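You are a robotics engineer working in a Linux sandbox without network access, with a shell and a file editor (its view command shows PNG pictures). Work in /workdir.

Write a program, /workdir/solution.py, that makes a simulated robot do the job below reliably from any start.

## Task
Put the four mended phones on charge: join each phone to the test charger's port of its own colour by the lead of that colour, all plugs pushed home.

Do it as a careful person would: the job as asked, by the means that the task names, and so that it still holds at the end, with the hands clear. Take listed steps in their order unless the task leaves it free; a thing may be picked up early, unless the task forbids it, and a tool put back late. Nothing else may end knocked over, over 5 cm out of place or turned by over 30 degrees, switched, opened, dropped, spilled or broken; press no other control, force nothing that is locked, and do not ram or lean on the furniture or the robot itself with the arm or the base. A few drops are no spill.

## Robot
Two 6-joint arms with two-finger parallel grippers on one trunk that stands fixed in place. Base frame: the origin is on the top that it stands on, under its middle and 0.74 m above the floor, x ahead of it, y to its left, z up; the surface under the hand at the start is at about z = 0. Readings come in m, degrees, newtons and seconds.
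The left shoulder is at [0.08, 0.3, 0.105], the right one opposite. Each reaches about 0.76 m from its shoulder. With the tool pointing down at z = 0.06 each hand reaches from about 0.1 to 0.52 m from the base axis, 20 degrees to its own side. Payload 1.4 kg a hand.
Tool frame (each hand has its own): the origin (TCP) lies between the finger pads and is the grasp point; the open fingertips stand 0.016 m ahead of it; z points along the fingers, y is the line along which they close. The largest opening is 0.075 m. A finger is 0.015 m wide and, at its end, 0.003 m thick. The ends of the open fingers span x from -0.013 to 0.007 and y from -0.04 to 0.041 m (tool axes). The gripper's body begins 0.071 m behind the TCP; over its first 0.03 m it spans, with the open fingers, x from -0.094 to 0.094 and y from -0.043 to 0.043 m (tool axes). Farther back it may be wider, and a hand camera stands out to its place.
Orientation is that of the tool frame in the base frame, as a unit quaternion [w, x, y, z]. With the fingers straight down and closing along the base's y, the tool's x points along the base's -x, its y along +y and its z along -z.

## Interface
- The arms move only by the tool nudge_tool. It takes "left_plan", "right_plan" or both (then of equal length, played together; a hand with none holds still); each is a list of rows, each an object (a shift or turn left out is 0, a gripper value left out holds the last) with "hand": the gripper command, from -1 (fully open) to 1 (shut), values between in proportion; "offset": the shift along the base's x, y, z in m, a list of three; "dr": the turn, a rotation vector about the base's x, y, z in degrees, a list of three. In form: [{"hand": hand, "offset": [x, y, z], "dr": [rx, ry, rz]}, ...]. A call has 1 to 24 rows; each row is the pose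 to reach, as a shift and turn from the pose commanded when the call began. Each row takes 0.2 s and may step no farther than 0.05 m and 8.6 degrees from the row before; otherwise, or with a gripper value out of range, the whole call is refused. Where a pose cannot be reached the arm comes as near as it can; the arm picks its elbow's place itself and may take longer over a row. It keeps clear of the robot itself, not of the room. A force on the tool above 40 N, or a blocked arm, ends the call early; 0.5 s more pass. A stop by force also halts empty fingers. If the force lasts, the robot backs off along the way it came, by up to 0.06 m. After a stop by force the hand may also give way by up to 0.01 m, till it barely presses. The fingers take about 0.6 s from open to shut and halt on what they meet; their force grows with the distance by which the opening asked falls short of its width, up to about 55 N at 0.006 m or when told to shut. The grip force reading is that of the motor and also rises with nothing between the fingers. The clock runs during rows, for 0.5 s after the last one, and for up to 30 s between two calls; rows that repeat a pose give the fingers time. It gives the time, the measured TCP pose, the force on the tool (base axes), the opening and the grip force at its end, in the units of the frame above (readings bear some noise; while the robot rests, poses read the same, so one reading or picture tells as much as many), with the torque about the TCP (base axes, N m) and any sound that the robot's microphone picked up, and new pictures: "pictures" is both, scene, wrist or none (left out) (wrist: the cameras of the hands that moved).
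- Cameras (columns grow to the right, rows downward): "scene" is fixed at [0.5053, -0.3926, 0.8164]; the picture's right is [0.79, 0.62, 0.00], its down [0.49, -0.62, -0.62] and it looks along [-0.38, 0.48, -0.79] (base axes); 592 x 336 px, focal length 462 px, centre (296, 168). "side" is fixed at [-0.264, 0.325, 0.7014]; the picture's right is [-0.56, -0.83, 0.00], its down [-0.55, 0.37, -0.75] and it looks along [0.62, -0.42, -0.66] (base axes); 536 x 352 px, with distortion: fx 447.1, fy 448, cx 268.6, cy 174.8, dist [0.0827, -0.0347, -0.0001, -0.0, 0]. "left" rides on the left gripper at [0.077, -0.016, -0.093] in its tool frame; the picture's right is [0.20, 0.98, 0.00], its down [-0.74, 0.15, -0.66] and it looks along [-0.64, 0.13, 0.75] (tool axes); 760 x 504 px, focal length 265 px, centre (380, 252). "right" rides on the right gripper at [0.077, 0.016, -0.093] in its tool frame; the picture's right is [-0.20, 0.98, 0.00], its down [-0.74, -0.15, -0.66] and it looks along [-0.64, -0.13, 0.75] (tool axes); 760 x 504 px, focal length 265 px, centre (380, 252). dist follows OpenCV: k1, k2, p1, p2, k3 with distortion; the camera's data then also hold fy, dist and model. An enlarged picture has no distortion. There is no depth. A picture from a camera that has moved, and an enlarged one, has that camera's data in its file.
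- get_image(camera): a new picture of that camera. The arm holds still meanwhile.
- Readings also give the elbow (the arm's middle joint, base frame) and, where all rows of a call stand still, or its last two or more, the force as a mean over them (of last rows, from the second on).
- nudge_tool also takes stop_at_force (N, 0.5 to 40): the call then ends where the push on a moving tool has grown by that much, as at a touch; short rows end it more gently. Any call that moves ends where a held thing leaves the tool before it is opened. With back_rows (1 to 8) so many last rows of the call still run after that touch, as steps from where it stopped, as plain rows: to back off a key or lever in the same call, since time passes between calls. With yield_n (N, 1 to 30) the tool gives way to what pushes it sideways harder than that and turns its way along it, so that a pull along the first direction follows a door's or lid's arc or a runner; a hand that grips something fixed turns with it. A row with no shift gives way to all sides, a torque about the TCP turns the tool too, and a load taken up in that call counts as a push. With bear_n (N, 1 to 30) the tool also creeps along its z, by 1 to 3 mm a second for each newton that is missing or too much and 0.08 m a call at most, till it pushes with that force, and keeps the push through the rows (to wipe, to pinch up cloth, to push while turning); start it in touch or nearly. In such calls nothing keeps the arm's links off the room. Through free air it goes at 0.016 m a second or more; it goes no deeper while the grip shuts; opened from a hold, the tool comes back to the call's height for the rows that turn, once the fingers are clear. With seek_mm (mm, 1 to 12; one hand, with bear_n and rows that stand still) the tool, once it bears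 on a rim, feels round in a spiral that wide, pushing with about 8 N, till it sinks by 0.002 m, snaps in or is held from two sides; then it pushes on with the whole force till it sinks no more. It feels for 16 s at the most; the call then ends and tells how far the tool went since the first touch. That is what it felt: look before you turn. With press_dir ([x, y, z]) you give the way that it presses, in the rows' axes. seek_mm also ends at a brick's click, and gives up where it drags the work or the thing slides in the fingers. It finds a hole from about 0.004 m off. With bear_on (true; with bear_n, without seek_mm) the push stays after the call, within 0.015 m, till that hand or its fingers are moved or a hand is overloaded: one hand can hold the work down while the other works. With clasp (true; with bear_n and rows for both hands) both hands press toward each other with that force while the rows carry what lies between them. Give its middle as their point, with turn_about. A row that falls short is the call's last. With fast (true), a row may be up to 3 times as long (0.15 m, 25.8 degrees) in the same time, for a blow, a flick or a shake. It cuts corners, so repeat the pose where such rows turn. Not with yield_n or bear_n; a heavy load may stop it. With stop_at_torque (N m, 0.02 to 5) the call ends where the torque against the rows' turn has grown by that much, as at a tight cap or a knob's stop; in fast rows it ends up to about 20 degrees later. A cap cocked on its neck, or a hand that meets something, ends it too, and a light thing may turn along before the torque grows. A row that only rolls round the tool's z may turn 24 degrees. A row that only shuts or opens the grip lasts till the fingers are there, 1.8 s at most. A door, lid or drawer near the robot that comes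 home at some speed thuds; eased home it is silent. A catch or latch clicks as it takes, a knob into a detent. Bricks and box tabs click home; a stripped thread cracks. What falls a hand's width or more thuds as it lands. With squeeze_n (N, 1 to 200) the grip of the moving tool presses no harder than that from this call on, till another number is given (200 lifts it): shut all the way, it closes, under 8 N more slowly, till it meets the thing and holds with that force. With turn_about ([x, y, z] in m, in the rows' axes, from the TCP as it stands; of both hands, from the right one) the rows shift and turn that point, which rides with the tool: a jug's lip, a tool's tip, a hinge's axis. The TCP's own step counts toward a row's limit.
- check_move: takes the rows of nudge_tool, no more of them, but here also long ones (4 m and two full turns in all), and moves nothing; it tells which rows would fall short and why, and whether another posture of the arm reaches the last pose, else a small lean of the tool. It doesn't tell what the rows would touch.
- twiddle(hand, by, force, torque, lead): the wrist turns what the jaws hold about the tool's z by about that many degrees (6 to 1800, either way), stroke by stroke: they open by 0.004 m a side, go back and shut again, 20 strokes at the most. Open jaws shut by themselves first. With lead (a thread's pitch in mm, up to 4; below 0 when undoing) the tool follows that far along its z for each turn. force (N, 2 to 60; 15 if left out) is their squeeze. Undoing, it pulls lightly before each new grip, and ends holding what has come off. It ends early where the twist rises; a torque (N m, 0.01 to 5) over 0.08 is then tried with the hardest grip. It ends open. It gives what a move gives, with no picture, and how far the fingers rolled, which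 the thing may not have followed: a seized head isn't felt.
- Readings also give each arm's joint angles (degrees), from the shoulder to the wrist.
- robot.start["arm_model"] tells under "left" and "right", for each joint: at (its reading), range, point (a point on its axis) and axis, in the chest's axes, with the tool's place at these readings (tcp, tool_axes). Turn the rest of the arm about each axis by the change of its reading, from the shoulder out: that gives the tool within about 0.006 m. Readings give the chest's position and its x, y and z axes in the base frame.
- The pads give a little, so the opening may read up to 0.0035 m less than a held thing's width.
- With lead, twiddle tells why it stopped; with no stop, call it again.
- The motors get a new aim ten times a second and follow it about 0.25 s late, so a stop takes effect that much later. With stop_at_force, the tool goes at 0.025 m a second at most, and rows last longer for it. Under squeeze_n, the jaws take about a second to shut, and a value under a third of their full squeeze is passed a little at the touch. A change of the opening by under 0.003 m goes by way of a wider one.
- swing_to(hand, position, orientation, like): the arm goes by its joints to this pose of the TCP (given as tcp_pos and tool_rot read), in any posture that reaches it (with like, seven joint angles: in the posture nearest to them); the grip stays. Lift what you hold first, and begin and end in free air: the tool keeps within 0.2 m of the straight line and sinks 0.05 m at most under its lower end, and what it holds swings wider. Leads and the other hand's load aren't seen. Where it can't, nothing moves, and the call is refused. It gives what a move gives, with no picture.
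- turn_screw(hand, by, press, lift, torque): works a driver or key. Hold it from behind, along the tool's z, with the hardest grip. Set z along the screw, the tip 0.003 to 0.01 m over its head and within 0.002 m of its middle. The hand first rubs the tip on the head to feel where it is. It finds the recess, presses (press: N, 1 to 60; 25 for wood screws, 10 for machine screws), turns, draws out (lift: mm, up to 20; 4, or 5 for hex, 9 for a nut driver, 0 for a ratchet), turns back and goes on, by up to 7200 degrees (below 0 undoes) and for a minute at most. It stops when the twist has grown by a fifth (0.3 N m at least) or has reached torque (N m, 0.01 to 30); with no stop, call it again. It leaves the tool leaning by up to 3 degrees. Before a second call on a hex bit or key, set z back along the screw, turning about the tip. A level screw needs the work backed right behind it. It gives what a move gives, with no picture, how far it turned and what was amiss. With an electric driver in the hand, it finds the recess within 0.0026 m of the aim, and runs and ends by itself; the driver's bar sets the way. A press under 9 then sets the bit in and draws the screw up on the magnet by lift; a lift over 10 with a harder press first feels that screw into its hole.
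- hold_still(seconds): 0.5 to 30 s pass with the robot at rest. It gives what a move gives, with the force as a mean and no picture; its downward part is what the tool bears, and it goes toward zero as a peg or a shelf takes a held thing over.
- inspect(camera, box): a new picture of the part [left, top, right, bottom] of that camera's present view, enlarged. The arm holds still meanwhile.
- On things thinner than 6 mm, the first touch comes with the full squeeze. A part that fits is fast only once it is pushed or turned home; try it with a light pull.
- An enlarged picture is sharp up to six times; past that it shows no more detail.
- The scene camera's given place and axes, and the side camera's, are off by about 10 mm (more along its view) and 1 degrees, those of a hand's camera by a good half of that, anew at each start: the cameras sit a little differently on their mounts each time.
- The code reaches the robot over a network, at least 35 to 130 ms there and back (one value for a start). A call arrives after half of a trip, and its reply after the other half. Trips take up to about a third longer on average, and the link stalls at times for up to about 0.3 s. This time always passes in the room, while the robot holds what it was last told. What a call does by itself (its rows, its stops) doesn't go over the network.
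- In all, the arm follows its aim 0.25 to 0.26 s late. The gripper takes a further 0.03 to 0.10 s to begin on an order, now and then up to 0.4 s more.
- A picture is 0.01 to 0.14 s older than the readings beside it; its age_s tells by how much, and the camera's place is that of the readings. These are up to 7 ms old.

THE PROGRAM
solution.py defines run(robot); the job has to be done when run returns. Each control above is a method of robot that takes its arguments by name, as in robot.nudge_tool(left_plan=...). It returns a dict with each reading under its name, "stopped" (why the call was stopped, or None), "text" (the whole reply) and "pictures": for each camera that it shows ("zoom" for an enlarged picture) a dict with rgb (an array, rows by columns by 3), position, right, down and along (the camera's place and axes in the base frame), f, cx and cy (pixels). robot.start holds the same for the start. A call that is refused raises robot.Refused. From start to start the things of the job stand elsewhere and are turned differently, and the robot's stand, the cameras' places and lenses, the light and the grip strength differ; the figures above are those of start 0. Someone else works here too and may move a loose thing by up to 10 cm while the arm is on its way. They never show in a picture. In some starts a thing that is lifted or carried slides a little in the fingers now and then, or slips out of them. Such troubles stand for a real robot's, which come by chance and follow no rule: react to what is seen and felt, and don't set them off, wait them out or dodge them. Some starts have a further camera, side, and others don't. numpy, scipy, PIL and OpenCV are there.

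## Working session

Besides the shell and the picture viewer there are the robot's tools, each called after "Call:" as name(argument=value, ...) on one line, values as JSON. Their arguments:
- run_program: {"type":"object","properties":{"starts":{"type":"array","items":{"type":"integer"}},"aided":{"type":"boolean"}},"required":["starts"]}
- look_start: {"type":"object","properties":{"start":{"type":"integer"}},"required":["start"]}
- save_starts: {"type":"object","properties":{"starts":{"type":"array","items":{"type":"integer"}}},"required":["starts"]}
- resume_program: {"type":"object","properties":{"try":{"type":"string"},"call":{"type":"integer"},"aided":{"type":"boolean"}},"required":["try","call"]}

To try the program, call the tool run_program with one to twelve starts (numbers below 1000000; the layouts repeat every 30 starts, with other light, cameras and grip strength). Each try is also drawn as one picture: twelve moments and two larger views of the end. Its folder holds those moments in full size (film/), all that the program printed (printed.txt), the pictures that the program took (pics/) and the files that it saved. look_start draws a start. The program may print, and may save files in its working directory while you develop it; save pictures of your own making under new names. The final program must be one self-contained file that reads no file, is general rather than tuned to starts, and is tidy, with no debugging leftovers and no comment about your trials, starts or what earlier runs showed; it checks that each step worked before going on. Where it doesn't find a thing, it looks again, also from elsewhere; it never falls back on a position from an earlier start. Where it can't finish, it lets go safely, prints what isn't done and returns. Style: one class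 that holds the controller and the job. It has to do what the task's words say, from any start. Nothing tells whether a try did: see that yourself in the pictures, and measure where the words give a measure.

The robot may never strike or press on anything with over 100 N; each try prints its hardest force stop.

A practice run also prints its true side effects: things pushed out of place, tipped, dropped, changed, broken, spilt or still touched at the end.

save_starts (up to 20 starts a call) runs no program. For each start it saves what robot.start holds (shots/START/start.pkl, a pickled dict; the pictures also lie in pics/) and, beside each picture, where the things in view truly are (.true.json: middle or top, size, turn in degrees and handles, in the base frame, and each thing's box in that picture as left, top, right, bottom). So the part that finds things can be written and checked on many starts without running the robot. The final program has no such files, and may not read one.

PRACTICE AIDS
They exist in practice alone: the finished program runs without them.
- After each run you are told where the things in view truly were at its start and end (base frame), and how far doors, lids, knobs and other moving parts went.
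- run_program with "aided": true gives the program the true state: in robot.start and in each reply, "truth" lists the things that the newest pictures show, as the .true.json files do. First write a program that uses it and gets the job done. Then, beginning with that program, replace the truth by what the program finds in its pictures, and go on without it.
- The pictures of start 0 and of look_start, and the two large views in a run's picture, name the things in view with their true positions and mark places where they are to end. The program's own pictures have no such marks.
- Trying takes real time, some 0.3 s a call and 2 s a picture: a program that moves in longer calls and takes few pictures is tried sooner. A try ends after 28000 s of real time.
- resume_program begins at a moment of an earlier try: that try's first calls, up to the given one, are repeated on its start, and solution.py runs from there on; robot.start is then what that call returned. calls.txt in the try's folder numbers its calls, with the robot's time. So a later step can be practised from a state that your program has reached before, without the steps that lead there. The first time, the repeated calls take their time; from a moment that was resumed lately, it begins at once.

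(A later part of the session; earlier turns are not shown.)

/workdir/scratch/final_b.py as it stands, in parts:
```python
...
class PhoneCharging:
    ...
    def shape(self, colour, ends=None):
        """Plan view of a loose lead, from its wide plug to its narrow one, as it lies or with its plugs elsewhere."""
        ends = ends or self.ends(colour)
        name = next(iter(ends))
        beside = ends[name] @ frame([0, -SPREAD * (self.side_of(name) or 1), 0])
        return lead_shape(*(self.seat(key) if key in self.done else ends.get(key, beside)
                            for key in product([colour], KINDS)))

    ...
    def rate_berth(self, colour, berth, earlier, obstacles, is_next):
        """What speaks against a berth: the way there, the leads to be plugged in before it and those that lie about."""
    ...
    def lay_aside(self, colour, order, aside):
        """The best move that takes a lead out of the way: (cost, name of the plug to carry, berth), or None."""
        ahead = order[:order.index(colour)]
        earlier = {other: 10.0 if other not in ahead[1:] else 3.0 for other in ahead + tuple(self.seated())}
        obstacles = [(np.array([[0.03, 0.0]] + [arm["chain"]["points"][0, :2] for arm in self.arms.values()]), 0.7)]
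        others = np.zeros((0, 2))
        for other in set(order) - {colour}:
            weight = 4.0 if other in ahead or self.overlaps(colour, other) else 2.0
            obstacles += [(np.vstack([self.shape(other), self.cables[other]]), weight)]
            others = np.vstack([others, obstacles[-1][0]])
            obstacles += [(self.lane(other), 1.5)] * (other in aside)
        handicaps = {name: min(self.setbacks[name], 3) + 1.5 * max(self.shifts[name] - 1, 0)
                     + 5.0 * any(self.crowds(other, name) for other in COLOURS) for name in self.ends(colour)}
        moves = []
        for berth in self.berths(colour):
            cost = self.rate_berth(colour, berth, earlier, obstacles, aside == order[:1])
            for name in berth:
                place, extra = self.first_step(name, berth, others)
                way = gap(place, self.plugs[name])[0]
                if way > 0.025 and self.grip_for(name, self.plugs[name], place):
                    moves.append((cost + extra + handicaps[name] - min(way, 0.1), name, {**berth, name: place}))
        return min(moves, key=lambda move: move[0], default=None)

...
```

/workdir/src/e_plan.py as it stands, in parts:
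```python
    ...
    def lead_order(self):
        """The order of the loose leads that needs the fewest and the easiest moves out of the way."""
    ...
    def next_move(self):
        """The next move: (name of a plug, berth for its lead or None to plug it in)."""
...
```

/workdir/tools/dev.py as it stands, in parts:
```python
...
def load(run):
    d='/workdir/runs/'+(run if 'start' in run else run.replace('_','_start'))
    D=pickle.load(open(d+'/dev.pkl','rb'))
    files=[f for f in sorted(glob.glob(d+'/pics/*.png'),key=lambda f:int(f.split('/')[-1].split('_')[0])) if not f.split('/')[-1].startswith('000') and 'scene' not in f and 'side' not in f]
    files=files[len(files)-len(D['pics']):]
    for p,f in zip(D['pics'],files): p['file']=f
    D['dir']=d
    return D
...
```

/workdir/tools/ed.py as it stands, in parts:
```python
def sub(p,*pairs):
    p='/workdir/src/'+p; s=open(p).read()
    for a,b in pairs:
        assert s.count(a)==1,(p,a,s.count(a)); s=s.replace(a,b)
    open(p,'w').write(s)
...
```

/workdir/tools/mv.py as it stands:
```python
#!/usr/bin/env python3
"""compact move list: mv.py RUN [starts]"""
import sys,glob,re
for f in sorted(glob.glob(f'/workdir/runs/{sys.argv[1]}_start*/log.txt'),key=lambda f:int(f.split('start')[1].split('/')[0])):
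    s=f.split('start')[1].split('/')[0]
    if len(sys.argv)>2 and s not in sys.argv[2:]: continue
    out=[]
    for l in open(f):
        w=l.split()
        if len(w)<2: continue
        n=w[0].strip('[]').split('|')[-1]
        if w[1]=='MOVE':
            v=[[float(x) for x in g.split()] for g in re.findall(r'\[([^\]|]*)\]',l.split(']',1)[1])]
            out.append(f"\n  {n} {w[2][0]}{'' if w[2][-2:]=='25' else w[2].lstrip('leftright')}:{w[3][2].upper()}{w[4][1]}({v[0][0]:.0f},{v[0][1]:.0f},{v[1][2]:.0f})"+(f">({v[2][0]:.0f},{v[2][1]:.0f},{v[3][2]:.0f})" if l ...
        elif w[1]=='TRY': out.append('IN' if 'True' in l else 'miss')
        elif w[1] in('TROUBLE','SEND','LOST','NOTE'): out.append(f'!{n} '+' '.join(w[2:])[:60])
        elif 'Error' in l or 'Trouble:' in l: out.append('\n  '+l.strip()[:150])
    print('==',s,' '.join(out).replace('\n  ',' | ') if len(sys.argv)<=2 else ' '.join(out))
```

View /workdir/scratch/a.png

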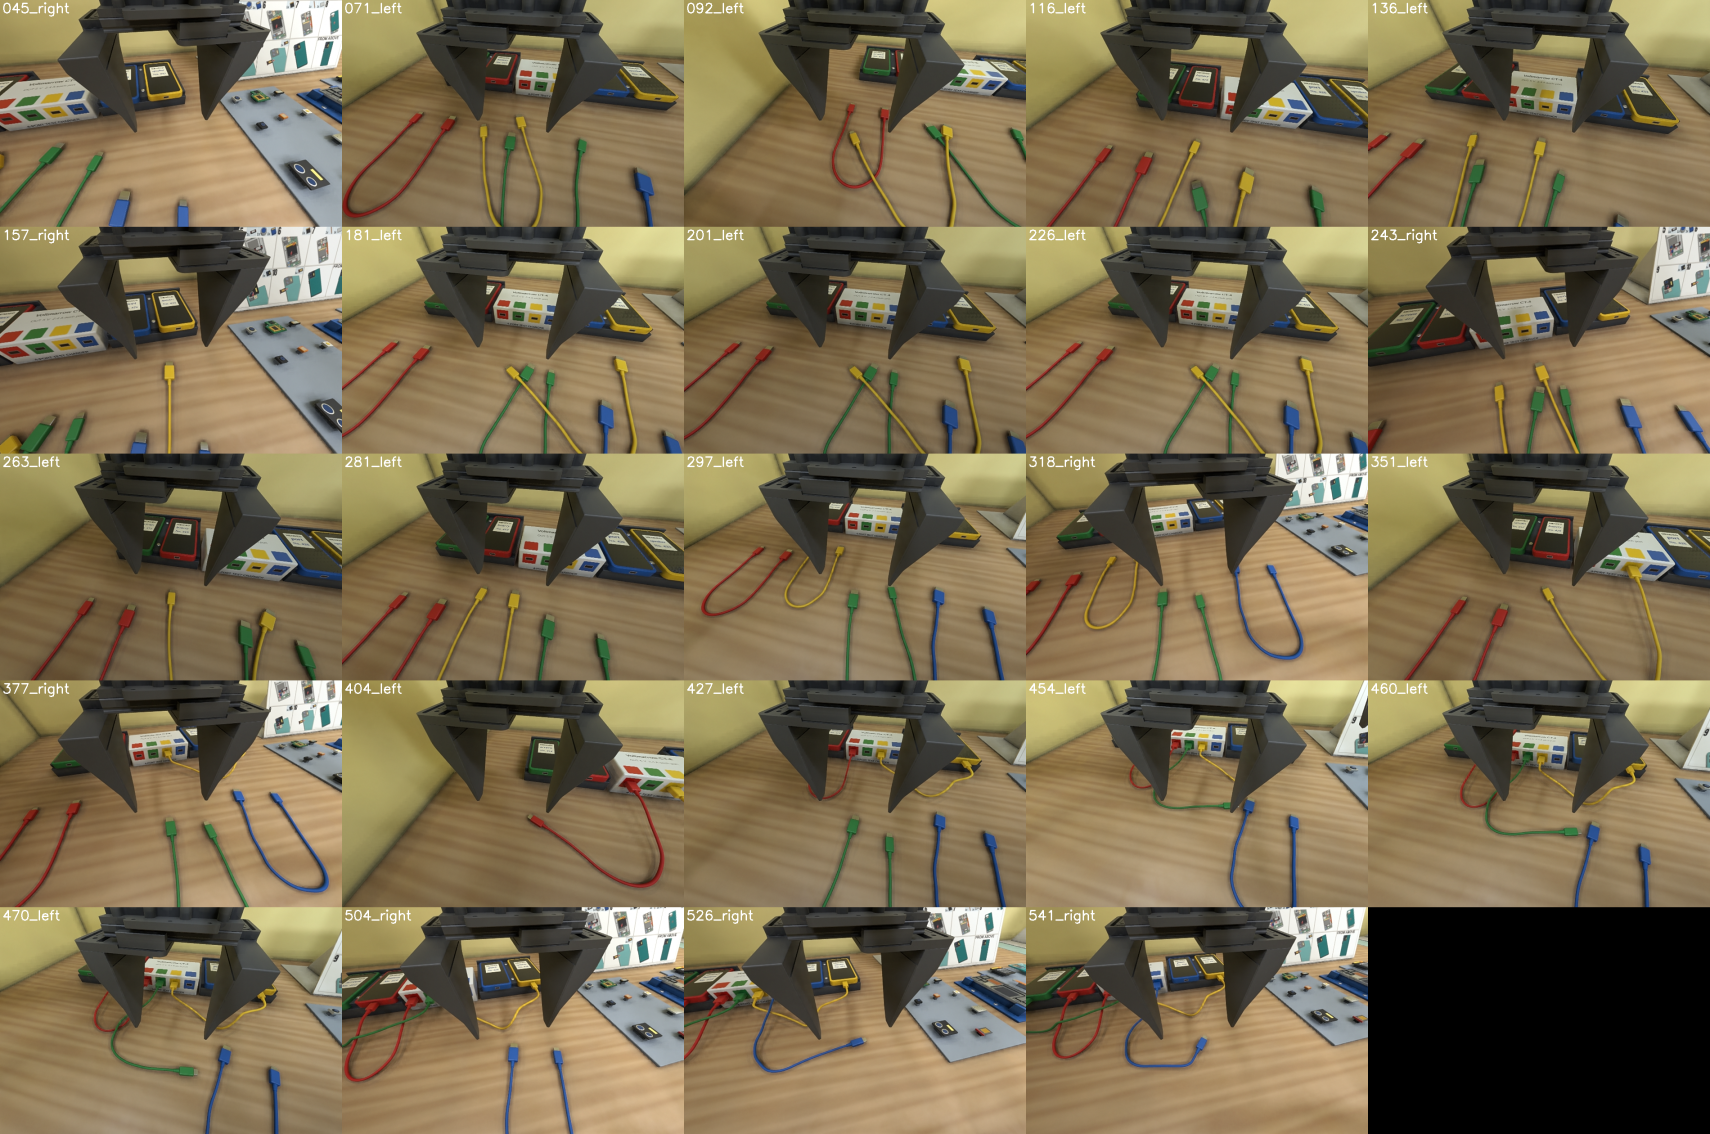

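```bash
cd /workdir && for d in runs/0[2-4]*_start*; do s=${d##*start}; m=$((s%30)); if [ -f $d/log.txt ] && { [ $m = 10 ] || [ $m = 26 ]; }; then r=$(basename $d); echo "$r $(cat $d/printed.txt | tail -1)"; python3 tools/mv.py ${r%%_*} $s | tr -d '\n' | sed 's/  */ /g' | cut -c1-900; echo; fi; done; for d in runs/0[3-4]*_start*; do s=${d##*start}; echo -n "$((s%30)):$(wc -l < $d/calls.txt) "; done | tr ' ' '\n' | sort -n | awk -F: '{a[$1]=a[$1]" "$2} END{for(k=0;k<30;k++) printf "%s:%s | ",k,a[k]}'
```

```text
026_start10 done 8
== 10 46 l:Rw(314,179,18)>(230,170,-1) 64 l:Yn(378,66,-0)>(209,100,-1) 82 l:Yw(338,15,9)>(228,40,-1) 98 l:Yw(242,49,36)>(208,30,-1) 117 l:Yw(218,43,36)>(228,10,-1) 134 l:Gw(269,-34,-9) IN 159 l:Gn(319,-114,-54) IN 185 r:Bw(361,-156,-18) IN 207 r:Bn(341,-220,-54) IN 235 l:Yw(340,114,45) IN 258 r:Yn(219,112,90) IN 284 l:Rw(231,168,-9) miss miss IN 329 l:Rn(288,224,72) IN

026_start26 done 8
== 26 46 r:Gn(329,-76,-18)>(214,-74,1) 63 r:Gw(345,-15,-18)>(212,-14,1) 81 r:Gw(226,-29,-27)>(267,-12,1) 97 r:Gn(189,-63,-18)>(234,-73,1) 113 r:Gw(263,-17,-9)>(233,-23,1) 129 l:Yw(295,47,18) miss IN 173 r:Yn(333,147,54) IN 201 l:Rw(306,194,0) IN 222 l:Rn(321,232,63) IN 249 r:Gw(340,-101,-45) IN 272 l:Gn(235,-95,-54) miss IN 314 r:Bw(263,-117,-18) IN 335 l:Bn(265,-195,-81)>(271,-162,1) 350 r:Bn(286,-167,-45) IN

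027_start40 done 8
== 40 45 r12:Bw(359,-156,-18)>(226,-151,-1) 61 r:Yw(372,1,0)>(267,-47,0) 75 r12:Gn(298,-102,-27)>(226,-187,-1) 89 r0:Gn(238,-189,-27)>(205,-223,-1) 103 r12:Gn(216,-222,-36)>(206,-187,-1) 117 r0:Gn(215,-191,-18)>(205,-223,-1) 131 l:Gw(258,-58,18)>(206,-169,-1) !140 None clock: 254.8 !140 the left arm did not get through its move !141 None clock: 255.7 153 r:Yw(254,-87,-45) IN 178 r:Yn(375,72,9) IN 206 l:Rw(312,178,18) IN 230 l:Rn(302,231,72) IN 256 l:Gw(204,-169,0) IN 283 l:Gn(243,-152,-81) !292 the fingers do not get round the plug 295 l:Gn(247,-150,-90) miss IN 335 r:Bw(238,-112,9) IN 360 r:Bn(359,-140,-27) IN

027_start56 done 8
== 56 46 l:Gw(355,-12,-18)>(286,66,-18) 62 l12:Yn(309,126,18)>(228,224,1) 76 l12:Yn(230,230,36)>(351,64,1) 113 l:Gn(303,-37,-18)>(211,79,1) 155 l:Yw(359,52,45) !160 the fingers do not get round the plug 169 l:Yw(363,53,36) IN 193 r:Yn(360,94,27) IN 220 l:Rw(301,194,-0) IN 243 l:Rn(322,232,63)>(347,244,1) 259 l:Gn(217,76,-9)>(211,44,1) 273 l:Rn(346,244,45) IN 300 l:Gw(249,107,-27) IN 321 l:Gn(258,-75,-81) miss IN 357 r:Bw(264,-116,-18) IN 381 l:Bn(265,-195,-81)>(234,-100,1) 396 r:Bn(252,-113,-45) IN

030_start70 done 8
== 70 45 r12:Bw(359,-156,-18)>(227,-150,-1) 63 r:Yw(370,1,0)>(267,-48,0) 77 r12:Gn(297,-101,-18)>(227,-204,-1) 91 l:Gw(284,-54,9)>(207,-132,-1) 112 r:Yw(261,-75,-36) IN 136 r:Yn(377,72,9) IN 165 l:Rw(313,178,18) IN 187 l:Rn(303,233,72) IN 215 r0:Gn(202,-198,9)>(228,-168,-1) 233 r12:Gn(226,-170,9)>(207,-186,-1) 249 r12:Gn(204,-190,-0)>(228,-161,-1) 265 r12:Gn(225,-166,9)>(207,-186,-1) 281 r12:Gn(204,-190,0)>(208,-156,-1) 295 r:Gw(211,-120,-9)>(209,12,-1) 311 l:Gw(209,6,9) IN 337 l:Gn(212,-146,-108) IN 363 l:Bw(232,-124,18) IN 387 r:Bn(273,-191,-72) IN

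030_start86 done 8
== 86 44 l:Gw(356,-10,-18)>(287,67,-18) 60 l12:Yn(310,124,18)>(227,221,1) 74 l:Yn(231,229,45)>(347,224,1) 90 l:Yn(346,227,0)>(347,260,1) 106 l:Yw(292,68,-54)>(349,170,1) 123 l:Gn(304,-44,-18)>(232,23,1) 141 l:Yw(345,170,0) IN 167 l:Yn(298,220,81)>(354,-46,1) 180 r:Yn(370,-43,-45) IN 205 l:Gw(262,94,-9)>(231,95,1) 226 l:Rw(307,192,0) IN 248 l:Rn(322,231,63) IN 274 l:Gw(227,98,0) IN 300 l:Gn(325,-61,-36) IN 327 r:Bw(265,-117,-18) IN 348 l:Bn(264,-197,-81)>(236,-103,1) 363 r:Bn(254,-117,-36) IN

032_start100 done 8
== 100 45 r12:Bw(359,-157,-18)>(225,-152,-1) 62 r:Yw(372,-1,0)>(267,-49,0) 77 r12:Gn(296,-104,-27)>(224,-206,-1) 92 r12:Gw(287,-54,9)>(205,-133,-1) 112 r:Yw(259,-76,-36) IN 137 r:Yn(375,72,9) IN 169 l:Rw(313,177,18) IN 192 l:Rn(303,231,72) IN 219 l:Gw(199,-135,-0) IN 244 l:Gn(221,-151,-99) miss IN 289 r12:Bn(247,-217,9)>(224,-206,-1) 302 l:Bw(231,-131,0) miss IN 343 r12:Bn(253,-191,-81)>(226,-98,-1) 357 r:Bn(243,-111,-45) IN

042_start190 Not plugged in: narrow green, wide blue, narrow blue.
== 190 45 r12:Bw(364,-158,-18)>(230,-153,0) 65 r:Yw(370,-4,0)>(268,-48,0) 80 r:Gw(316,-44,-27)>(209,-27,0) 95 r:Gw(217,-28,9)>(209,9,0) 110 r:Gn(218,-72,0)>(209,-45,0) 125 r:Gw(202,9,0)>(229,-9,0) 140 r:Gn(229,-62,9)>(230,-99,0) 159 r:Yw(272,-60,-18) IN 184 r:Yn(364,72,18) IN 242 l:Rw(314,178,18) IN 294 l:Rn(305,231,72) IN 345 l:Gn(316,-178,-27) miss miss miss miss miss !415 the plug does not go in 429 l:Gw(311,-53,-18) !432 another lead is between the fingers 444 lT:Gw(311,-53,-18)>(224,-40,-18) 464 l:Gw(226,-47,-27) IN 503 l:Gn(302,-148,-81) !505 the plug is not where it was 524 l:Gn(302,-148,-81) !526 the plug is not where it was 545 lT:Gn(302,-148,-81)>(305,-122,-81) 578 l:Gn(306,-155,-63) !581 the plug is not where it was 607 l:Gn(305,-155,-63) !610 the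 plug is not where it was 636 rT:Gn(306,-155,-54)>(309,-129,-50) !641 another lead is between the fingers 667 l:Gn(305,-155,-63) !67

0: 288 293 355 527 | 1: 346 364 | 2: 346 371 387 464 | 3: 334 | 4: 343 353 | 5: 364 372 378 380 412 421 435 | 6: 327 | 7: 352 | 8: 352 | 9: 351 | 10: 324 392 425 445 697 | 11: 325 | 12: 310 349 355 530 | 13: 332 | 14: 307 | 15: 339 | 16: 332 | 17: 301 325 328 362 | 18: 348 | 19: 138 216 303 310 324 | 20: | 21: 341 | 22: 314 | 23: 329 | 24: 283 284 332 360 433 | 25: 308 | 26: 389 400 525 | 27: 312 323 339 340 | 28: 336 | 29: 333 | 
```

```bash
cd /workdir && cat > tools/pl.py <<'E'
#!/usr/bin/env python3
"""pl.py OLD.py NEW.py RUNGLOB... : planner choices of two builds on recorded states; prints differences"""
import sys,pickle,glob,copy,numpy as np
from multiprocessing import Pool
def build(f):
    g={}; exec(open(f).read(),g); return g
A,B=build(sys.argv[1]),build(sys.argv[2])
def job(g,st):
    j=object.__new__(g['PhoneCharging']); j.__dict__.update(copy.deepcopy(st)); j.note=lambda *a:None
    j.__dict__.setdefault('tugged',{c:[] for c in g['COLOURS']}); j.__dict__.setdefault('grips',{}); j.reach={}
    return j
def show(j,m):
    n,b=m; p=j.plugs[n]
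    s=f"{n[0][0].upper()}{n[1][0]}({p[0,3]*1e3:.0f},{p[1,3]*1e3:.0f})"
    return s+('>'+' '.join(f"{k[1][0]}({v[0,3]*1e3:.0f},{v[1,3]*1e3:.0f})" for k,v in b.items()) if b else ' IN')
def one(d):
    out=[];cnt=0
    for k,(n,st) in pickle.load(open(d,'rb'))['marks'].items():
        if len(st['plugs'])+len(st['done'])<8 or not st['plugs']: continue
        try:
            a,b=job(A,st),job(B,st); x,y=show(a,a.next_move()),show(b,b.next_move()); cnt+=1
            if x!=y: out.append(f"{d.split('/')[-2]} {k}@{n} {''.join(c[0] for c in a.lead_order())}: {x}  ==>  {y}")
        except Exception as e: out.append(f"{d.split('/')[-2]} {k} {e!r}")
    return cnt,out
fs=[f for a in sys.argv[3:] for f in sorted(glob.glob(f'/workdir/runs/{a}/dev.pkl'))]
with Pool(2) as P: R=P.map(one,fs,1)
print(sum(c for c,_ in R),'states'); [print(l) for _,o in R for l in o]
E
grep -n "note" src/d_job.py src/e_plan.py | head -40; ls runs | sed 's/_start.*//' | uniq -c | tail -16 | tr '\n' ' '; cat tools/ed.py
```

```text
src/d_job.py:25:        self.note("   crossings", [(u, l, (p * 1e3).round().tolist()) for u, l, p in self.crossings])
src/d_job.py:39:                    self.note_plug((colour, kind), pose, score - 0.5 * gap(pose, pic["pose"])[0])
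src/d_job.py:41:    def note_plug(self, name, pose, score):
src/d_job.py:45:        self.note("   sees", name, round(score, 2), fmt(pose))
src/d_job.py:122:        self.note("  close", round(score, 2), (round(share, 2), fmt(pic["pose"] @ pose)), *[f"{f[0]:.2f}" for f in fits])
src/d_job.py:135:            self.note("  fork", colour, count)
src/d_job.py:150:            self.note("  hover", (self.tool(hand) - hover)[:3, 3] * 1e3)
src/d_job.py:154:        self.note("  landed", (self.tool(hand) - pose)[:3, 3] * 1e3)
src/d_job.py:169:            self.note("  down", off * 1e3, fmt(inv(plug @ grip) @ self.tool(hand)))
src/d_job.py:181:        self.note("  shut", self.reading.get(hand + "_mean force"))
src/d_job.py:194:        self.note("  width", width)
src/d_job.py:213:        self.note("  held", fit and (round(fit["share"], 2), round(np.linalg.norm(slip) * 1e3, 1), fmt(inv(guess) @ fit["pose"])))
src/d_job.py:255:        self.note("MOVE", hand + "T", name, fmt(plug), "->", fmt(trailed(plug, hold, goal)), fmt(hold), fmt(goal), tilt)
src/d_job.py:267:            self.note("  width", self.reading[hand + "_grip_width"])
src/d_job.py:293:            self.note("  port", found and round(found[1] * 1e3), fit and (round(fit["share"], 2), fmt(inv(port) @ pic["pose"] @ fit["pose"])))
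src/d_job.py:309:        self.note("  sight", found and (round(found[1] * 1e3), fmt(inv(port) @ pic["pose"] @ found[0])))
src/d_job.py:312:        self.note("    nose", fmt(inv(port) @ self.nose()))
src/d_job.py:335:            self.note("    gate", fmt(inv(port) @ self.nose()))
src/d_job.py:344:        self.note("  touch", fmt(inv(port) @ self.nose()))
src/d_job.py:366:            self.note("  press", force, fmt(inv(port) @ self.nose()), [l for l in self.reading["text"].split("\n") if "heard" in l])
src/d_job.py:374:                self.note("  press", force, fmt(inv(port) @ self.nose()), [l for l in self.reading["text"].split("\n") if "heard" in l])
src/d_job.py:377:        self.note("  rest", fmt(inv(port) @ self.nose()))
src/d_job.py:389:            self.note("TRY", hand, name, (y, z), self.snapped)
src/d_job.py:411:                self.note("BARE", name, round(bare_area(pic, *name, inv(pic["pose"]) @ port) * 1e6, 1), name in self.done)
src/d_job.py:419:        self.note("MOVE", hand + "P", name, fmt(self.seat(name)))
src/d_job.py:429:            self.note("TRY", hand, name, self.snapped)
src/e_plan.py:262:        self.note("PLAN", order, aside, free)
src/e_plan.py:268:        self.note("  costs", [(round(move[0], 1), move[1]) for move in moves])
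src/e_plan.py:283:            self.note("MOVE", grip and grip[0] + str(int(grip[1])), name, fmt(self.plugs[name]), "->", place is not None and fmt(place))
src/e_plan.py:294:            self.note("TROUBLE", trouble)
src/e_plan.py:356:            self.note_checkpoint()
     12 027       1 028       4 029      12 030       1 031      12 032       8 033      12 034       1 035       1 036       2 037       1 038       1 039       1 040      12 041       2 042 def sub(p,*pairs):
    p='/workdir/src/'+p; s=open(p).read()
    for a,b in pairs:
        assert s.count(a)==1,(p,a,s.count(a)); s=s.replace(a,b)
    open(p,'w').write(s)
def block(p,a,b,new):
    p='/workdir/src/'+p; s=open(p).read(); i=s.index(a); j=s.index(b,i+1) if b else len(s); open(p,'w').write(s[:i]+new+s[j:])
```

```bash
cd /workdir && sed -n 150,215p src/e_plan.py >/dev/null; python3 - <<'E'
exec(open('tools/ed.py').read())
sub('e_plan.py',
("""            cost = self.rate_berth(colour, berth, earlier, obstacles, aside == order[:1])
""","""            cost = self.rate_berth(colour, berth, earlier, obstacles, aside == order[:1])
            cost += 4.0 * any(cdist(self.shape(colour, berth), self.shape(other)).min() < 0.006 for other in ahead[:1])
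"""))
E
python3 fin.py scratch/new.py; time python3 tools/pl.py scratch/final_b.py scratch/new.py '030*' '032*' '033*' '042*' '027*'
```

```text
1786 lines
129 states
030_start60 m1 AttributeError("'PhoneCharging' object has no attribute 'barred'")
030_start60 m2 AttributeError("'PhoneCharging' object has no attribute 'barred'")
030_start60 m3 AttributeError("'PhoneCharging' object has no attribute 'barred'")
030_start60 m4 AttributeError("'PhoneCharging' object has no attribute 'barred'")
030_start60 m5 AttributeError("'PhoneCharging' object has no attribute 'barred'")
030_start60 m6 AttributeError("'PhoneCharging' object has no attribute 'barred'")
030_start60 m7 AttributeError("'PhoneCharging' object has no attribute 'barred'")
030_start60 m8 AttributeError("'PhoneCharging' object has no attribute 'barred'")
030_start60 m9 AttributeError("'PhoneCharging' object has no attribute 'barred'")
030_start60 m10 AttributeError("'PhoneCharging' object has no attribute 'barred'")
030_start60 m11 AttributeError("'PhoneCharging' object has no attribute 'barred'")
030_start60 m12 AttributeError("'PhoneCharging' object has no attribute 'barred'")
030_start60 m13 AttributeError("'PhoneCharging' object has no attribute 'barred'")
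030_start60 m14 AttributeError("'PhoneCharging' object has no attribute 'barred'")
030_start60 m15 AttributeError("'PhoneCharging' object has no attribute 'barred'")
030_start60 m16 AttributeError("'PhoneCharging' object has no attribute 'barred'")
030_start60 m17 AttributeError("'PhoneCharging' object has no attribute 'barred'")
030_start60 m18 AttributeError("'PhoneCharging' object has no attribute 'barred'")
030_start60 m19 AttributeError("'PhoneCharging' object has no attribute 'barred'")
030_start60 m20 AttributeError("'PhoneCharging' object has no attribute 'barred'")
030_start60 m21 AttributeError("'PhoneCharging' object has no attribute 'barred'")
030_start60 m22 AttributeError("'PhoneCharging' object has no attribute 'barred'")
030_start62 m1 AttributeError("'PhoneCharging' object has no attribute 'barred'")
030_start62 m2 AttributeError("'PhoneCharging' object has no attribute 'barred'")
030_start62 m3 AttributeError("'PhoneCharging' object has no attribute 'barred'")
030_start62 m4 AttributeError("'PhoneCharging' object has no attribute 'barred'")
030_start62 m5 AttributeError("'PhoneCharging' object has no attribute 'barred'")
030_start62 m6 AttributeError("'PhoneCharging' object has no attribute 'barred'")
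030_start62 m7 AttributeError("'PhoneCharging' object has no attribute 'barred'")
030_start62 m8 AttributeError("'PhoneCharging' object has no attribute 'barred'")
030_start62 m9 AttributeError("'PhoneCharging' object has no attribute 'barred'")
030_start62 m10 AttributeError("'PhoneCharging' object has no attribute 'barred'")
030_start62 m11 AttributeError("'PhoneCharging' object has no attribute 'barred'")
030_start62 m12 AttributeError("'PhoneCharging' object has no attribute 'barred'")
030_start62 m13 AttributeError("'PhoneCharging' object has no attribute 'barred'")
030_start62 m14 AttributeError("'PhoneCharging' object has no attribute 'barred'")
030_start64 m1 AttributeError("'PhoneCharging' object has no attribute 'barred'")
030_start64 m2 AttributeError("'PhoneCharging' object has no attribute 'barred'")
030_start64 m3 AttributeError("'PhoneCharging' object has no attribute 'barred'")
030_start64 m4 AttributeError("'PhoneCharging' object has no attribute 'barred'")
030_start64 m5 AttributeError("'PhoneCharging' object has no attribute 'barred'")
030_start64 m6 AttributeError("'PhoneCharging' object has no attribute 'barred'")
030_start64 m7 AttributeError("'PhoneCharging' object has no attribute 'barred'")
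030_start64 m8 AttributeError("'PhoneCharging' object has no attribute 'barred'")
030_start64 m9 AttributeError("'PhoneCharging' object has no attribute 'barred'")
030_start64 m10 AttributeError("'PhoneCharging' object has no attribute 'barred'")
030_start64 m11 AttributeError("'PhoneCharging' object has no attribute 'barred'")
030_start64 m12 AttributeError("'PhoneCharging' object has no attribute 'barred'")
030_start64 m13 AttributeError("'PhoneCharging' object has no attribute 'barred'")
030_start70 m1 AttributeError("'PhoneCharging' object has no attribute 'barred'")
030_start70 m2 AttributeError("'PhoneCharging' object has no attribute 'barred'")
030_start70 m3 AttributeError("'PhoneCharging' object has no attribute 'barred'")
030_start70 m4 AttributeError("'PhoneCharging' object has no attribute 'barred'")
030_start70 m5 AttributeError("'PhoneCharging' object has no attribute 'barred'")
030_start70 m6 AttributeError("'PhoneCharging' object has no attribute 'barred'")
030_start70 m7 AttributeError("'PhoneCharging' object has no attribute 'barred'")
030_start70 m8 AttributeError("'PhoneCharging' object has no attribute 'barred'")
030_start70 m9 AttributeError("'PhoneCharging' object has no attribute 'barred'")
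030_start70 m10 AttributeError("'PhoneCharging' object has no attribute 'barred'")
030_start70 m11 AttributeError("'PhoneCharging' object has no attribute 'barred'")
030_start70 m12 AttributeError("'PhoneCharging' object has no attribute 'barred'")
030_start70 m13 AttributeError("'PhoneCharging' object has no attribute 'barred'")
030_start70 m14 AttributeError("'PhoneCharging' object has no attribute 'barred'")
030_start70 m15 AttributeError("'PhoneCharging' object has no attribute 'barred'")
030_start70 m16 AttributeError("'PhoneCharging' object has no attribute 'barred'")
030_start70 m17 AttributeError("'PhoneCharging' object has no attribute 'barred'")
030_start77 m1 AttributeError("'PhoneCharging' object has no attribute 'barred'")
030_start77 m2 AttributeError("'PhoneCharging' object has no attribute 'barred'")
030_start77 m3 AttributeError("'PhoneCharging' object has no attribute 'barred'")
030_start77 m4 AttributeError("'PhoneCharging' object has no attribute 'barred'")
030_start77 m5 AttributeError("'PhoneCharging' object has no attribute 'barred'")
030_start77 m6 AttributeError("'PhoneCharging' object has no attribute 'barred'")
030_start77 m7 AttributeError("'PhoneCharging' object has no attribute 'barred'")
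030_start77 m8 AttributeError("'PhoneCharging' object has no attribute 'barred'")
030_start77 m9 AttributeError("'PhoneCharging' object has no attribute 'barred'")
030_start77 m10 AttributeError("'PhoneCharging' object has no attribute 'barred'")
030_start77 m11 AttributeError("'PhoneCharging' object has no attribute 'barred'")
030_start77 m12 AttributeError("'PhoneCharging' object has no attribute 'barred'")
030_start77 m13 AttributeError("'PhoneCharging' object has no attribute 'barred'")
030_start77 m14 AttributeError("'PhoneCharging' object has no attribute 'barred'")
030_start77 end AttributeError("'PhoneCharging' object has no attribute 'barred'")
030_start79 m1 AttributeError("'PhoneCharging' object has no attribute 'barred'")
030_start79 m2 AttributeError("'PhoneCharging' object has no attribute 'barred'")
030_start79 m3 AttributeError("'PhoneCharging' object has no attribute 'barred'")
030_start79 m4 AttributeError("'PhoneCharging' object has no attribute 'barred'")
030_start79 m5 AttributeError("'PhoneCharging' object has no attribute 'barred'")
030_start79 m6 AttributeError("'PhoneCharging' object has no attribute 'barred'")
030_start79 m7 AttributeError("'PhoneCharging' object has no attribute 'barred'")
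030_start79 m8 AttributeError("'PhoneCharging' object has no attribute 'barred'")
030_start79 m9 AttributeError("'PhoneCharging' object has no attribute 'barred'")
030_start79 end AttributeError("'PhoneCharging' object has no attribute 'barred'")
030_start82 m1 AttributeError("'PhoneCharging' object has no attribute 'barred'")
030_start82 m2 AttributeError("'PhoneCharging' object has no attribute 'barred'")
030_start82 m3 AttributeError("'PhoneCharging' object has no attribute 'barred'")
030_start82 m4 AttributeError("'PhoneCharging' object has no attribute 'barred'")
030_start82 m5 AttributeError("'PhoneCharging' object has no attribute 'barred'")
030_start82 m6 AttributeError("'PhoneCharging' object has no attribute 'barred'")
030_start82 m7 AttributeError("'PhoneCharging' object has no attribute 'barred'")
030_start82 m8 AttributeError("'PhoneCharging' object has no attribute 'barred'")
030_start82 m9 AttributeError("'PhoneCharging' object has no attribute 'barred'")
030_start82 m10 AttributeError("'PhoneCharging' object has no attribute 'barred'")
030_start84 m1 AttributeError("'PhoneCharging' object has no attribute 'barred'")
030_start84 m2 AttributeError("'PhoneCharging' object has no attribute 'barred'")
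030_start84 m3 AttributeError("'PhoneCharging' object has no attribute 'barred'")
030_start84 m4 AttributeError("'PhoneCharging' object has no attribute 'barred'")
030_start84 m5 AttributeError("'PhoneCharging' object has no attribute 'barred'")
030_start84 m6 AttributeError("'PhoneCharging' object has no attribute 'barred'")
030_start84 m7 AttributeError("'PhoneCharging' object has no attribute 'barred'")
030_start84 m8 AttributeError("'PhoneCharging' object has no attribute 'barred'")
030_start84 m9 AttributeError("'PhoneCharging' object has no attribute 'barred'")
030_start86 m1 AttributeError("'PhoneCharging' object has no attribute 'barred'")
030_start86 m2 AttributeError("'PhoneCharging' object has no attribute 'barred'")
030_start86 m3 AttributeError("'PhoneCharging' object has no attribute 'barred'")
030_start86 m4 AttributeError("'PhoneCharging' object has no attribute 'barred'")
030_start86 m5 AttributeError("'PhoneCharging' object has no attribute 'barred'")
030_start86 m6 AttributeError("'PhoneCharging' object has no attribute 'barred'")
030_start86 m7 AttributeError("'PhoneCharging' object has no attribute 'barred'")
030_start86 m8 AttributeError("'PhoneCharging' object has no attribute 'barred'")
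030_start86 m9 AttributeError("'PhoneCharging' object has no attribute 'barred'")
030_start86 m10 AttributeError("'PhoneCharging' object has no attribute 'barred'")
030_start86 m11 AttributeError("'PhoneCharging' object has no attribute 'barred'")
030_start86 m12 AttributeError("'PhoneCharging' object has no attribute 'barred'")
030_start86 m13 AttributeError("'PhoneCharging' object has no attribute 'barred'")
030_start86 m14 AttributeError("'PhoneCharging' object has no attribute 'barred'")
030_start86 m15 AttributeError("'PhoneCharging' object has no attribute 'barred'")
030_start86 m16 AttributeError("'PhoneCharging' object has no attribute 'barred'")
030_start87 m1 AttributeError("'PhoneCharging' object has no attribute 'barred'")
030_start87 m2 AttributeError("'PhoneCharging' object has no attribute 'barred'")
030_start87 m3 AttributeError("'PhoneCharging' object has no attribute 'barred'")
030_start87 m4 AttributeError("'PhoneCharging' object has no attribute 'barred'")
030_start87 m5 AttributeError("'PhoneCharging' object has no attribute 'barred'")
030_start87 m6 AttributeError("'PhoneCharging' object has no attribute 'barred'")
030_start87 m7 AttributeError("'PhoneCharging' object has no attribute 'barred'")
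030_start87 m8 AttributeError("'PhoneCharging' object has no attribute 'barred'")
030_start87 m9 AttributeError("'PhoneCharging' object has no attribute 'barred'")
030_start88 m1 AttributeError("'PhoneCharging' object has no attribute 'barred'")
030_start88 m2 AttributeError("'PhoneCharging' object has no attribute 'barred'")
030_start88 m3 AttributeError("'PhoneCharging' object has no attribute 'barred'")
030_start88 m4 AttributeError("'PhoneCharging' object has no attribute 'barred'")
030_start88 m5 AttributeError("'PhoneCharging' object has no attribute 'barred'")
030_start88 m6 AttributeError("'PhoneCharging' object has no attribute 'barred'")
030_start88 m7 AttributeError("'PhoneCharging' object has no attribute 'barred'")
030_start88 m8 AttributeError("'PhoneCharging' object has no attribute 'barred'")
030_start88 m9 AttributeError("'PhoneCharging' object has no attribute 'barred'")
030_start88 m10 AttributeError("'PhoneCharging' object has no attribute 'barred'")
030_start88 m11 AttributeError("'PhoneCharging' object has no attribute 'barred'")
030_start88 m12 AttributeError("'PhoneCharging' object has no attribute 'barred'")
030_start89 m1 AttributeError("'PhoneCharging' object has no attribute 'barred'")
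030_start89 m2 AttributeError("'PhoneCharging' object has no attribute 'barred'")
030_start89 m3 AttributeError("'PhoneCharging' object has no attribute 'barred'")
030_start89 m4 AttributeError("'PhoneCharging' object has no attribute 'barred'")
030_start89 m5 AttributeError("'PhoneCharging' object has no attribute 'barred'")
030_start89 m6 AttributeError("'PhoneCharging' object has no attribute 'barred'")
030_start89 m7 AttributeError("'PhoneCharging' object has no attribute 'barred'")
030_start89 m8 AttributeError("'PhoneCharging' object has no attribute 'barred'")
030_start89 m9 AttributeError("'PhoneCharging' object has no attribute 'barred'")
030_start89 m10 AttributeError("'PhoneCharging' object has no attribute 'barred'")
030_start89 m11 AttributeError("'PhoneCharging' object has no attribute 'barred'")
032_start100 m1 AttributeError("'PhoneCharging' object has no attribute 'goal'")
032_start100 m2 AttributeError("'PhoneCharging' object has no attribute 'goal'")
032_start100 m3 AttributeError("'PhoneCharging' object has no attribute 'goal'")
032_start100 m4 AttributeError("'PhoneCharging' object has no attribute 'goal'")
032_start100 m5 AttributeError("'PhoneCharging' object has no attribute 'goal'")
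032_start100 m6 AttributeError("'PhoneCharging' object has no attribute 'goal'")
032_start100 m7 AttributeError("'PhoneCharging' object has no attribute 'goal'")
032_start100 m8 AttributeError("'PhoneCharging' object has no attribute 'goal'")
032_start100 m9 AttributeError("'PhoneCharging' object has no attribute 'goal'")
032_start100 m10 AttributeError("'PhoneCharging' object has no attribute 'goal'")
032_start100 m11 AttributeError("'PhoneCharging' object has no attribute 'goal'")
032_start100 m12 AttributeError("'PhoneCharging' object has no attribute 'goal'")
032_start100 m13 AttributeError("'PhoneCharging' object has no attribute 'goal'")
032_start101 m1 AttributeError("'PhoneCharging' object has no attribute 'goal'")
032_start101 m2 AttributeError("'PhoneCharging' object has no attribute 'goal'")
032_start101 m3 AttributeError("'PhoneCharging' object has no attribute 'goal'")
032_start101 m4 AttributeError("'PhoneCharging' object has no attribute 'goal'")
032_start101 m5 AttributeError("'PhoneCharging' object has no attribute 'goal'")
032_start101 m6 AttributeError("'PhoneCharging' object has no attribute 'goal'")
032_start101 m7 AttributeError("'PhoneCharging' object has no attribute 'goal'")
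032_start101 m8 AttributeError("'PhoneCharging' object has no attribute 'goal'")
032_start101 m9 AttributeError("'PhoneCharging' object has no attribute 'goal'")
032_start101 m10 AttributeError("'PhoneCharging' object has no attribute 'goal'")
032_start101 m11 AttributeError("'PhoneCharging' object has no attribute 'goal'")
032_start102 m1 AttributeError("'PhoneCharging' object has no attribute 'goal'")
< truncated lines 186-279 >
...ror("'PhoneCharging' object has no attribute 'goal'")
032_start90 m13 AttributeError("'PhoneCharging' object has no attribute 'goal'")
032_start91 m1 AttributeError("'PhoneCharging' object has no attribute 'goal'")
032_start91 m2 AttributeError("'PhoneCharging' object has no attribute 'goal'")
032_start91 m3 AttributeError("'PhoneCharging' object has no attribute 'goal'")
032_start91 m4 AttributeError("'PhoneCharging' object has no attribute 'goal'")
032_start91 m5 AttributeError("'PhoneCharging' object has no attribute 'goal'")
032_start91 m6 AttributeError("'PhoneCharging' object has no attribute 'goal'")
032_start91 m7 AttributeError("'PhoneCharging' object has no attribute 'goal'")
032_start91 m8 AttributeError("'PhoneCharging' object has no attribute 'goal'")
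032_start91 m9 AttributeError("'PhoneCharging' object has no attribute 'goal'")
032_start91 m10 AttributeError("'PhoneCharging' object has no attribute 'goal'")
032_start91 m11 AttributeError("'PhoneCharging' object has no attribute 'goal'")
032_start91 m12 AttributeError("'PhoneCharging' object has no attribute 'goal'")
032_start92 m1 AttributeError("'PhoneCharging' object has no attribute 'goal'")
032_start92 m2 AttributeError("'PhoneCharging' object has no attribute 'goal'")
032_start92 m3 AttributeError("'PhoneCharging' object has no attribute 'goal'")
032_start92 m4 AttributeError("'PhoneCharging' object has no attribute 'goal'")
032_start92 m5 AttributeError("'PhoneCharging' object has no attribute 'goal'")
032_start92 m6 AttributeError("'PhoneCharging' object has no attribute 'goal'")
032_start92 m7 AttributeError("'PhoneCharging' object has no attribute 'goal'")
032_start92 m8 AttributeError("'PhoneCharging' object has no attribute 'goal'")
032_start92 m9 AttributeError("'PhoneCharging' object has no attribute 'goal'")
032_start92 m10 AttributeError("'PhoneCharging' object has no attribute 'goal'")
032_start92 m11 AttributeError("'PhoneCharging' object has no attribute 'goal'")
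032_start92 m12 AttributeError("'PhoneCharging' object has no attribute 'goal'")
032_start92 m13 AttributeError("'PhoneCharging' object has no attribute 'goal'")
032_start92 m14 AttributeError("'PhoneCharging' object has no attribute 'goal'")
027_start30 m1 AttributeError("'PhoneCharging' object has no attribute 'barred'")
027_start30 m2 AttributeError("'PhoneCharging' object has no attribute 'barred'")
027_start30 m3 AttributeError("'PhoneCharging' object has no attribute 'barred'")
027_start30 m4 AttributeError("'PhoneCharging' object has no attribute 'barred'")
027_start30 m5 AttributeError("'PhoneCharging' object has no attribute 'barred'")
027_start30 m6 AttributeError("'PhoneCharging' object has no attribute 'barred'")
027_start30 m7 AttributeError("'PhoneCharging' object has no attribute 'barred'")
027_start30 m8 AttributeError("'PhoneCharging' object has no attribute 'barred'")
027_start30 m9 AttributeError("'PhoneCharging' object has no attribute 'barred'")
027_start30 m10 AttributeError("'PhoneCharging' object has no attribute 'barred'")
027_start30 m11 AttributeError("'PhoneCharging' object has no attribute 'barred'")
027_start30 m12 AttributeError("'PhoneCharging' object has no attribute 'barred'")
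027_start30 m13 AttributeError("'PhoneCharging' object has no attribute 'barred'")
027_start30 m14 AttributeError("'PhoneCharging' object has no attribute 'barred'")
027_start32 m1 AttributeError("'PhoneCharging' object has no attribute 'barred'")
027_start32 m2 AttributeError("'PhoneCharging' object has no attribute 'barred'")
027_start32 m3 AttributeError("'PhoneCharging' object has no attribute 'barred'")
027_start32 m4 AttributeError("'PhoneCharging' object has no attribute 'barred'")
027_start32 m5 AttributeError("'PhoneCharging' object has no attribute 'barred'")
027_start32 m6 AttributeError("'PhoneCharging' object has no attribute 'barred'")
027_start32 m7 AttributeError("'PhoneCharging' object has no attribute 'barred'")
027_start32 m8 AttributeError("'PhoneCharging' object has no attribute 'barred'")
027_start32 m9 AttributeError("'PhoneCharging' object has no attribute 'barred'")
027_start32 m10 AttributeError("'PhoneCharging' object has no attribute 'barred'")
027_start32 m11 AttributeError("'PhoneCharging' object has no attribute 'barred'")
027_start32 m12 AttributeError("'PhoneCharging' object has no attribute 'barred'")
027_start32 m13 AttributeError("'PhoneCharging' object has no attribute 'barred'")
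027_start32 m14 AttributeError("'PhoneCharging' object has no attribute 'barred'")
027_start32 m15 AttributeError("'PhoneCharging' object has no attribute 'barred'")
027_start34 m1 AttributeError("'PhoneCharging' object has no attribute 'barred'")
027_start34 m2 AttributeError("'PhoneCharging' object has no attribute 'barred'")
027_start34 m3 AttributeError("'PhoneCharging' object has no attribute 'barred'")
027_start34 m4 AttributeError("'PhoneCharging' object has no attribute 'barred'")
027_start34 m5 AttributeError("'PhoneCharging' object has no attribute 'barred'")
027_start34 m6 AttributeError("'PhoneCharging' object has no attribute 'barred'")
027_start34 m7 AttributeError("'PhoneCharging' object has no attribute 'barred'")
027_start34 m8 AttributeError("'PhoneCharging' object has no attribute 'barred'")
027_start34 m9 AttributeError("'PhoneCharging' object has no attribute 'barred'")
027_start34 m10 AttributeError("'PhoneCharging' object has no attribute 'barred'")
027_start40 m1 AttributeError("'PhoneCharging' object has no attribute 'barred'")
027_start40 m2 AttributeError("'PhoneCharging' object has no attribute 'barred'")
027_start40 m3 AttributeError("'PhoneCharging' object has no attribute 'barred'")
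027_start40 m4 AttributeError("'PhoneCharging' object has no attribute 'barred'")
027_start40 m5 AttributeError("'PhoneCharging' object has no attribute 'barred'")
027_start40 m6 AttributeError("'PhoneCharging' object has no attribute 'barred'")
027_start40 m7 AttributeError("'PhoneCharging' object has no attribute 'barred'")
027_start40 m8 AttributeError("'PhoneCharging' object has no attribute 'barred'")
027_start40 m9 AttributeError("'PhoneCharging' object has no attribute 'barred'")
027_start40 m10 AttributeError("'PhoneCharging' object has no attribute 'barred'")
027_start40 m11 AttributeError("'PhoneCharging' object has no attribute 'barred'")
027_start40 m12 AttributeError("'PhoneCharging' object has no attribute 'barred'")
027_start40 m13 AttributeError("'PhoneCharging' object has no attribute 'barred'")
027_start40 m14 AttributeError("'PhoneCharging' object has no attribute 'barred'")
027_start40 m15 AttributeError("'PhoneCharging' object has no attribute 'barred'")
027_start42 m1 AttributeError("'PhoneCharging' object has no attribute 'barred'")
027_start42 m2 AttributeError("'PhoneCharging' object has no attribute 'barred'")
027_start42 m3 AttributeError("'PhoneCharging' object has no attribute 'barred'")
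027_start42 m4 AttributeError("'PhoneCharging' object has no attribute 'barred'")
027_start42 m5 AttributeError("'PhoneCharging' object has no attribute 'barred'")
027_start42 m6 AttributeError("'PhoneCharging' object has no attribute 'barred'")
027_start42 m7 AttributeError("'PhoneCharging' object has no attribute 'barred'")
027_start42 m8 AttributeError("'PhoneCharging' object has no attribute 'barred'")
027_start42 m9 AttributeError("'PhoneCharging' object has no attribute 'barred'")
027_start42 m10 AttributeError("'PhoneCharging' object has no attribute 'barred'")
027_start42 m11 AttributeError("'PhoneCharging' object has no attribute 'barred'")
027_start43 m1 AttributeError("'PhoneCharging' object has no attribute 'barred'")
027_start43 m2 AttributeError("'PhoneCharging' object has no attribute 'barred'")
027_start43 m3 AttributeError("'PhoneCharging' object has no attribute 'barred'")
027_start43 m4 AttributeError("'PhoneCharging' object has no attribute 'barred'")
027_start43 m5 AttributeError("'PhoneCharging' object has no attribute 'barred'")
027_start43 m6 AttributeError("'PhoneCharging' object has no attribute 'barred'")
027_start43 m7 AttributeError("'PhoneCharging' object has no attribute 'barred'")
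027_start43 m8 AttributeError("'PhoneCharging' object has no attribute 'barred'")
027_start43 m9 AttributeError("'PhoneCharging' object has no attribute 'barred'")
027_start43 m10 AttributeError("'PhoneCharging' object has no attribute 'barred'")
027_start43 m11 AttributeError("'PhoneCharging' object has no attribute 'barred'")
027_start43 m12 AttributeError("'PhoneCharging' object has no attribute 'barred'")
027_start47 m1 AttributeError("'PhoneCharging' object has no attribute 'barred'")
027_start47 m2 AttributeError("'PhoneCharging' object has no attribute 'barred'")
027_start47 m3 AttributeError("'PhoneCharging' object has no attribute 'barred'")
027_start47 m4 AttributeError("'PhoneCharging' object has no attribute 'barred'")
027_start47 m5 AttributeError("'PhoneCharging' object has no attribute 'barred'")
027_start47 m6 AttributeError("'PhoneCharging' object has no attribute 'barred'")
027_start47 m7 AttributeError("'PhoneCharging' object has no attribute 'barred'")
027_start47 m8 AttributeError("'PhoneCharging' object has no attribute 'barred'")
027_start47 m9 AttributeError("'PhoneCharging' object has no attribute 'barred'")
027_start47 m10 AttributeError("'PhoneCharging' object has no attribute 'barred'")
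027_start47 m11 AttributeError("'PhoneCharging' object has no attribute 'barred'")
027_start47 m12 AttributeError("'PhoneCharging' object has no attribute 'barred'")
027_start47 m13 AttributeError("'PhoneCharging' object has no attribute 'barred'")
027_start47 m14 AttributeError("'PhoneCharging' object has no attribute 'barred'")
027_start49 m1 AttributeError("'PhoneCharging' object has no attribute 'barred'")
027_start49 m2 AttributeError("'PhoneCharging' object has no attribute 'barred'")
027_start49 m3 AttributeError("'PhoneCharging' object has no attribute 'barred'")
027_start49 m4 AttributeError("'PhoneCharging' object has no attribute 'barred'")
027_start49 m5 AttributeError("'PhoneCharging' object has no attribute 'barred'")
027_start49 m6 AttributeError("'PhoneCharging' object has no attribute 'barred'")
027_start49 m7 AttributeError("'PhoneCharging' object has no attribute 'barred'")
027_start49 m8 AttributeError("'PhoneCharging' object has no attribute 'barred'")
027_start49 m9 AttributeError("'PhoneCharging' object has no attribute 'barred'")
027_start49 m10 AttributeError("'PhoneCharging' object has no attribute 'barred'")
027_start49 m12 AttributeError("'PhoneCharging' object has no attribute 'barred'")
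027_start49 m13 AttributeError("'PhoneCharging' object has no attribute 'barred'")
027_start49 m14 AttributeError("'PhoneCharging' object has no attribute 'barred'")
027_start49 end AttributeError("'PhoneCharging' object has no attribute 'barred'")
027_start50 m1 AttributeError("'PhoneCharging' object has no attribute 'barred'")
027_start50 m2 AttributeError("'PhoneCharging' object has no attribute 'barred'")
027_start50 m3 AttributeError("'PhoneCharging' object has no attribute 'barred'")
027_start50 m4 AttributeError("'PhoneCharging' object has no attribute 'barred'")
027_start50 m5 AttributeError("'PhoneCharging' object has no attribute 'barred'")
027_start50 m6 AttributeError("'PhoneCharging' object has no attribute 'barred'")
027_start50 m7 AttributeError("'PhoneCharging' object has no attribute 'barred'")
027_start50 m8 AttributeError("'PhoneCharging' object has no attribute 'barred'")
027_start50 m9 AttributeError("'PhoneCharging' object has no attribute 'barred'")
027_start50 m10 AttributeError("'PhoneCharging' object has no attribute 'barred'")
027_start50 m11 AttributeError("'PhoneCharging' object has no attribute 'barred'")
027_start55 m1 AttributeError("'PhoneCharging' object has no attribute 'barred'")
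027_start55 m2 AttributeError("'PhoneCharging' object has no attribute 'barred'")
027_start55 m3 AttributeError("'PhoneCharging' object has no attribute 'barred'")
027_start55 m4 AttributeError("'PhoneCharging' object has no attribute 'barred'")
027_start55 m5 AttributeError("'PhoneCharging' object has no attribute 'barred'")
027_start55 m6 AttributeError("'PhoneCharging' object has no attribute 'barred'")
027_start55 m7 AttributeError("'PhoneCharging' object has no attribute 'barred'")
027_start55 m8 AttributeError("'PhoneCharging' object has no attribute 'barred'")
027_start55 m9 AttributeError("'PhoneCharging' object has no attribute 'barred'")
027_start55 m10 AttributeError("'PhoneCharging' object has no attribute 'barred'")
027_start55 m11 AttributeError("'PhoneCharging' object has no attribute 'barred'")
027_start55 m12 AttributeError("'PhoneCharging' object has no attribute 'barred'")
027_start56 m1 AttributeError("'PhoneCharging' object has no attribute 'barred'")
027_start56 m2 AttributeError("'PhoneCharging' object has no attribute 'barred'")
027_start56 m3 AttributeError("'PhoneCharging' object has no attribute 'barred'")
027_start56 m4 AttributeError("'PhoneCharging' object has no attribute 'barred'")
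027_start56 m5 AttributeError("'PhoneCharging' object has no attribute 'barred'")
027_start56 m6 AttributeError("'PhoneCharging' object has no attribute 'barred'")
027_start56 m7 AttributeError("'PhoneCharging' object has no attribute 'barred'")
027_start56 m8 AttributeError("'PhoneCharging' object has no attribute 'barred'")
027_start56 m9 AttributeError("'PhoneCharging' object has no attribute 'barred'")
027_start56 m10 AttributeError("'PhoneCharging' object has no attribute 'barred'")
027_start56 m11 AttributeError("'PhoneCharging' object has no attribute 'barred'")
027_start56 m12 AttributeError("'PhoneCharging' object has no attribute 'barred'")
027_start56 m13 AttributeError("'PhoneCharging' object has no attribute 'barred'")
027_start56 m14 AttributeError("'PhoneCharging' object has no attribute 'barred'")
027_start56 m15 AttributeError("'PhoneCharging' object has no attribute 'barred'")
027_start57 m1 AttributeError("'PhoneCharging' object has no attribute 'barred'")
027_start57 m2 AttributeError("'PhoneCharging' object has no attribute 'barred'")
027_start57 m3 AttributeError("'PhoneCharging' object has no attribute 'barred'")
027_start57 m4 AttributeError("'PhoneCharging' object has no attribute 'barred'")
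027_start57 m5 AttributeError("'PhoneCharging' object has no attribute 'barred'")
027_start57 m6 AttributeError("'PhoneCharging' object has no attribute 'barred'")
027_start57 m7 AttributeError("'PhoneCharging' object has no attribute 'barred'")
027_start57 m8 AttributeError("'PhoneCharging' object has no attribute 'barred'")
027_start57 m9 AttributeError("'PhoneCharging' object has no attribute 'barred'")
027_start57 m10 AttributeError("'PhoneCharging' object has no attribute 'barred'")
027_start57 m11 AttributeError("'PhoneCharging' object has no attribute 'barred'")
real	2m26.623s
user	4m41.662s
sys	0m0.403s
```

```bash
cd /workdir && sed -i "s/j.reach={}/j.reach={}; j.__dict__.setdefault('barred',[]); j.__dict__.setdefault('goal',None)/" tools/pl.py && (time python3 tools/pl.py scratch/final_b.py scratch/new.py '030*' '032*' '033*' '042*' '027*') > scratch/pl.txt 2>&1; head -40 scratch/pl.txt | cut -c1-170; wc -l scratch/pl.txt
```

```text
Still running in the background as job /tmp/bash_jobs.1000/07bc757dfcbf (pid 4041).
```

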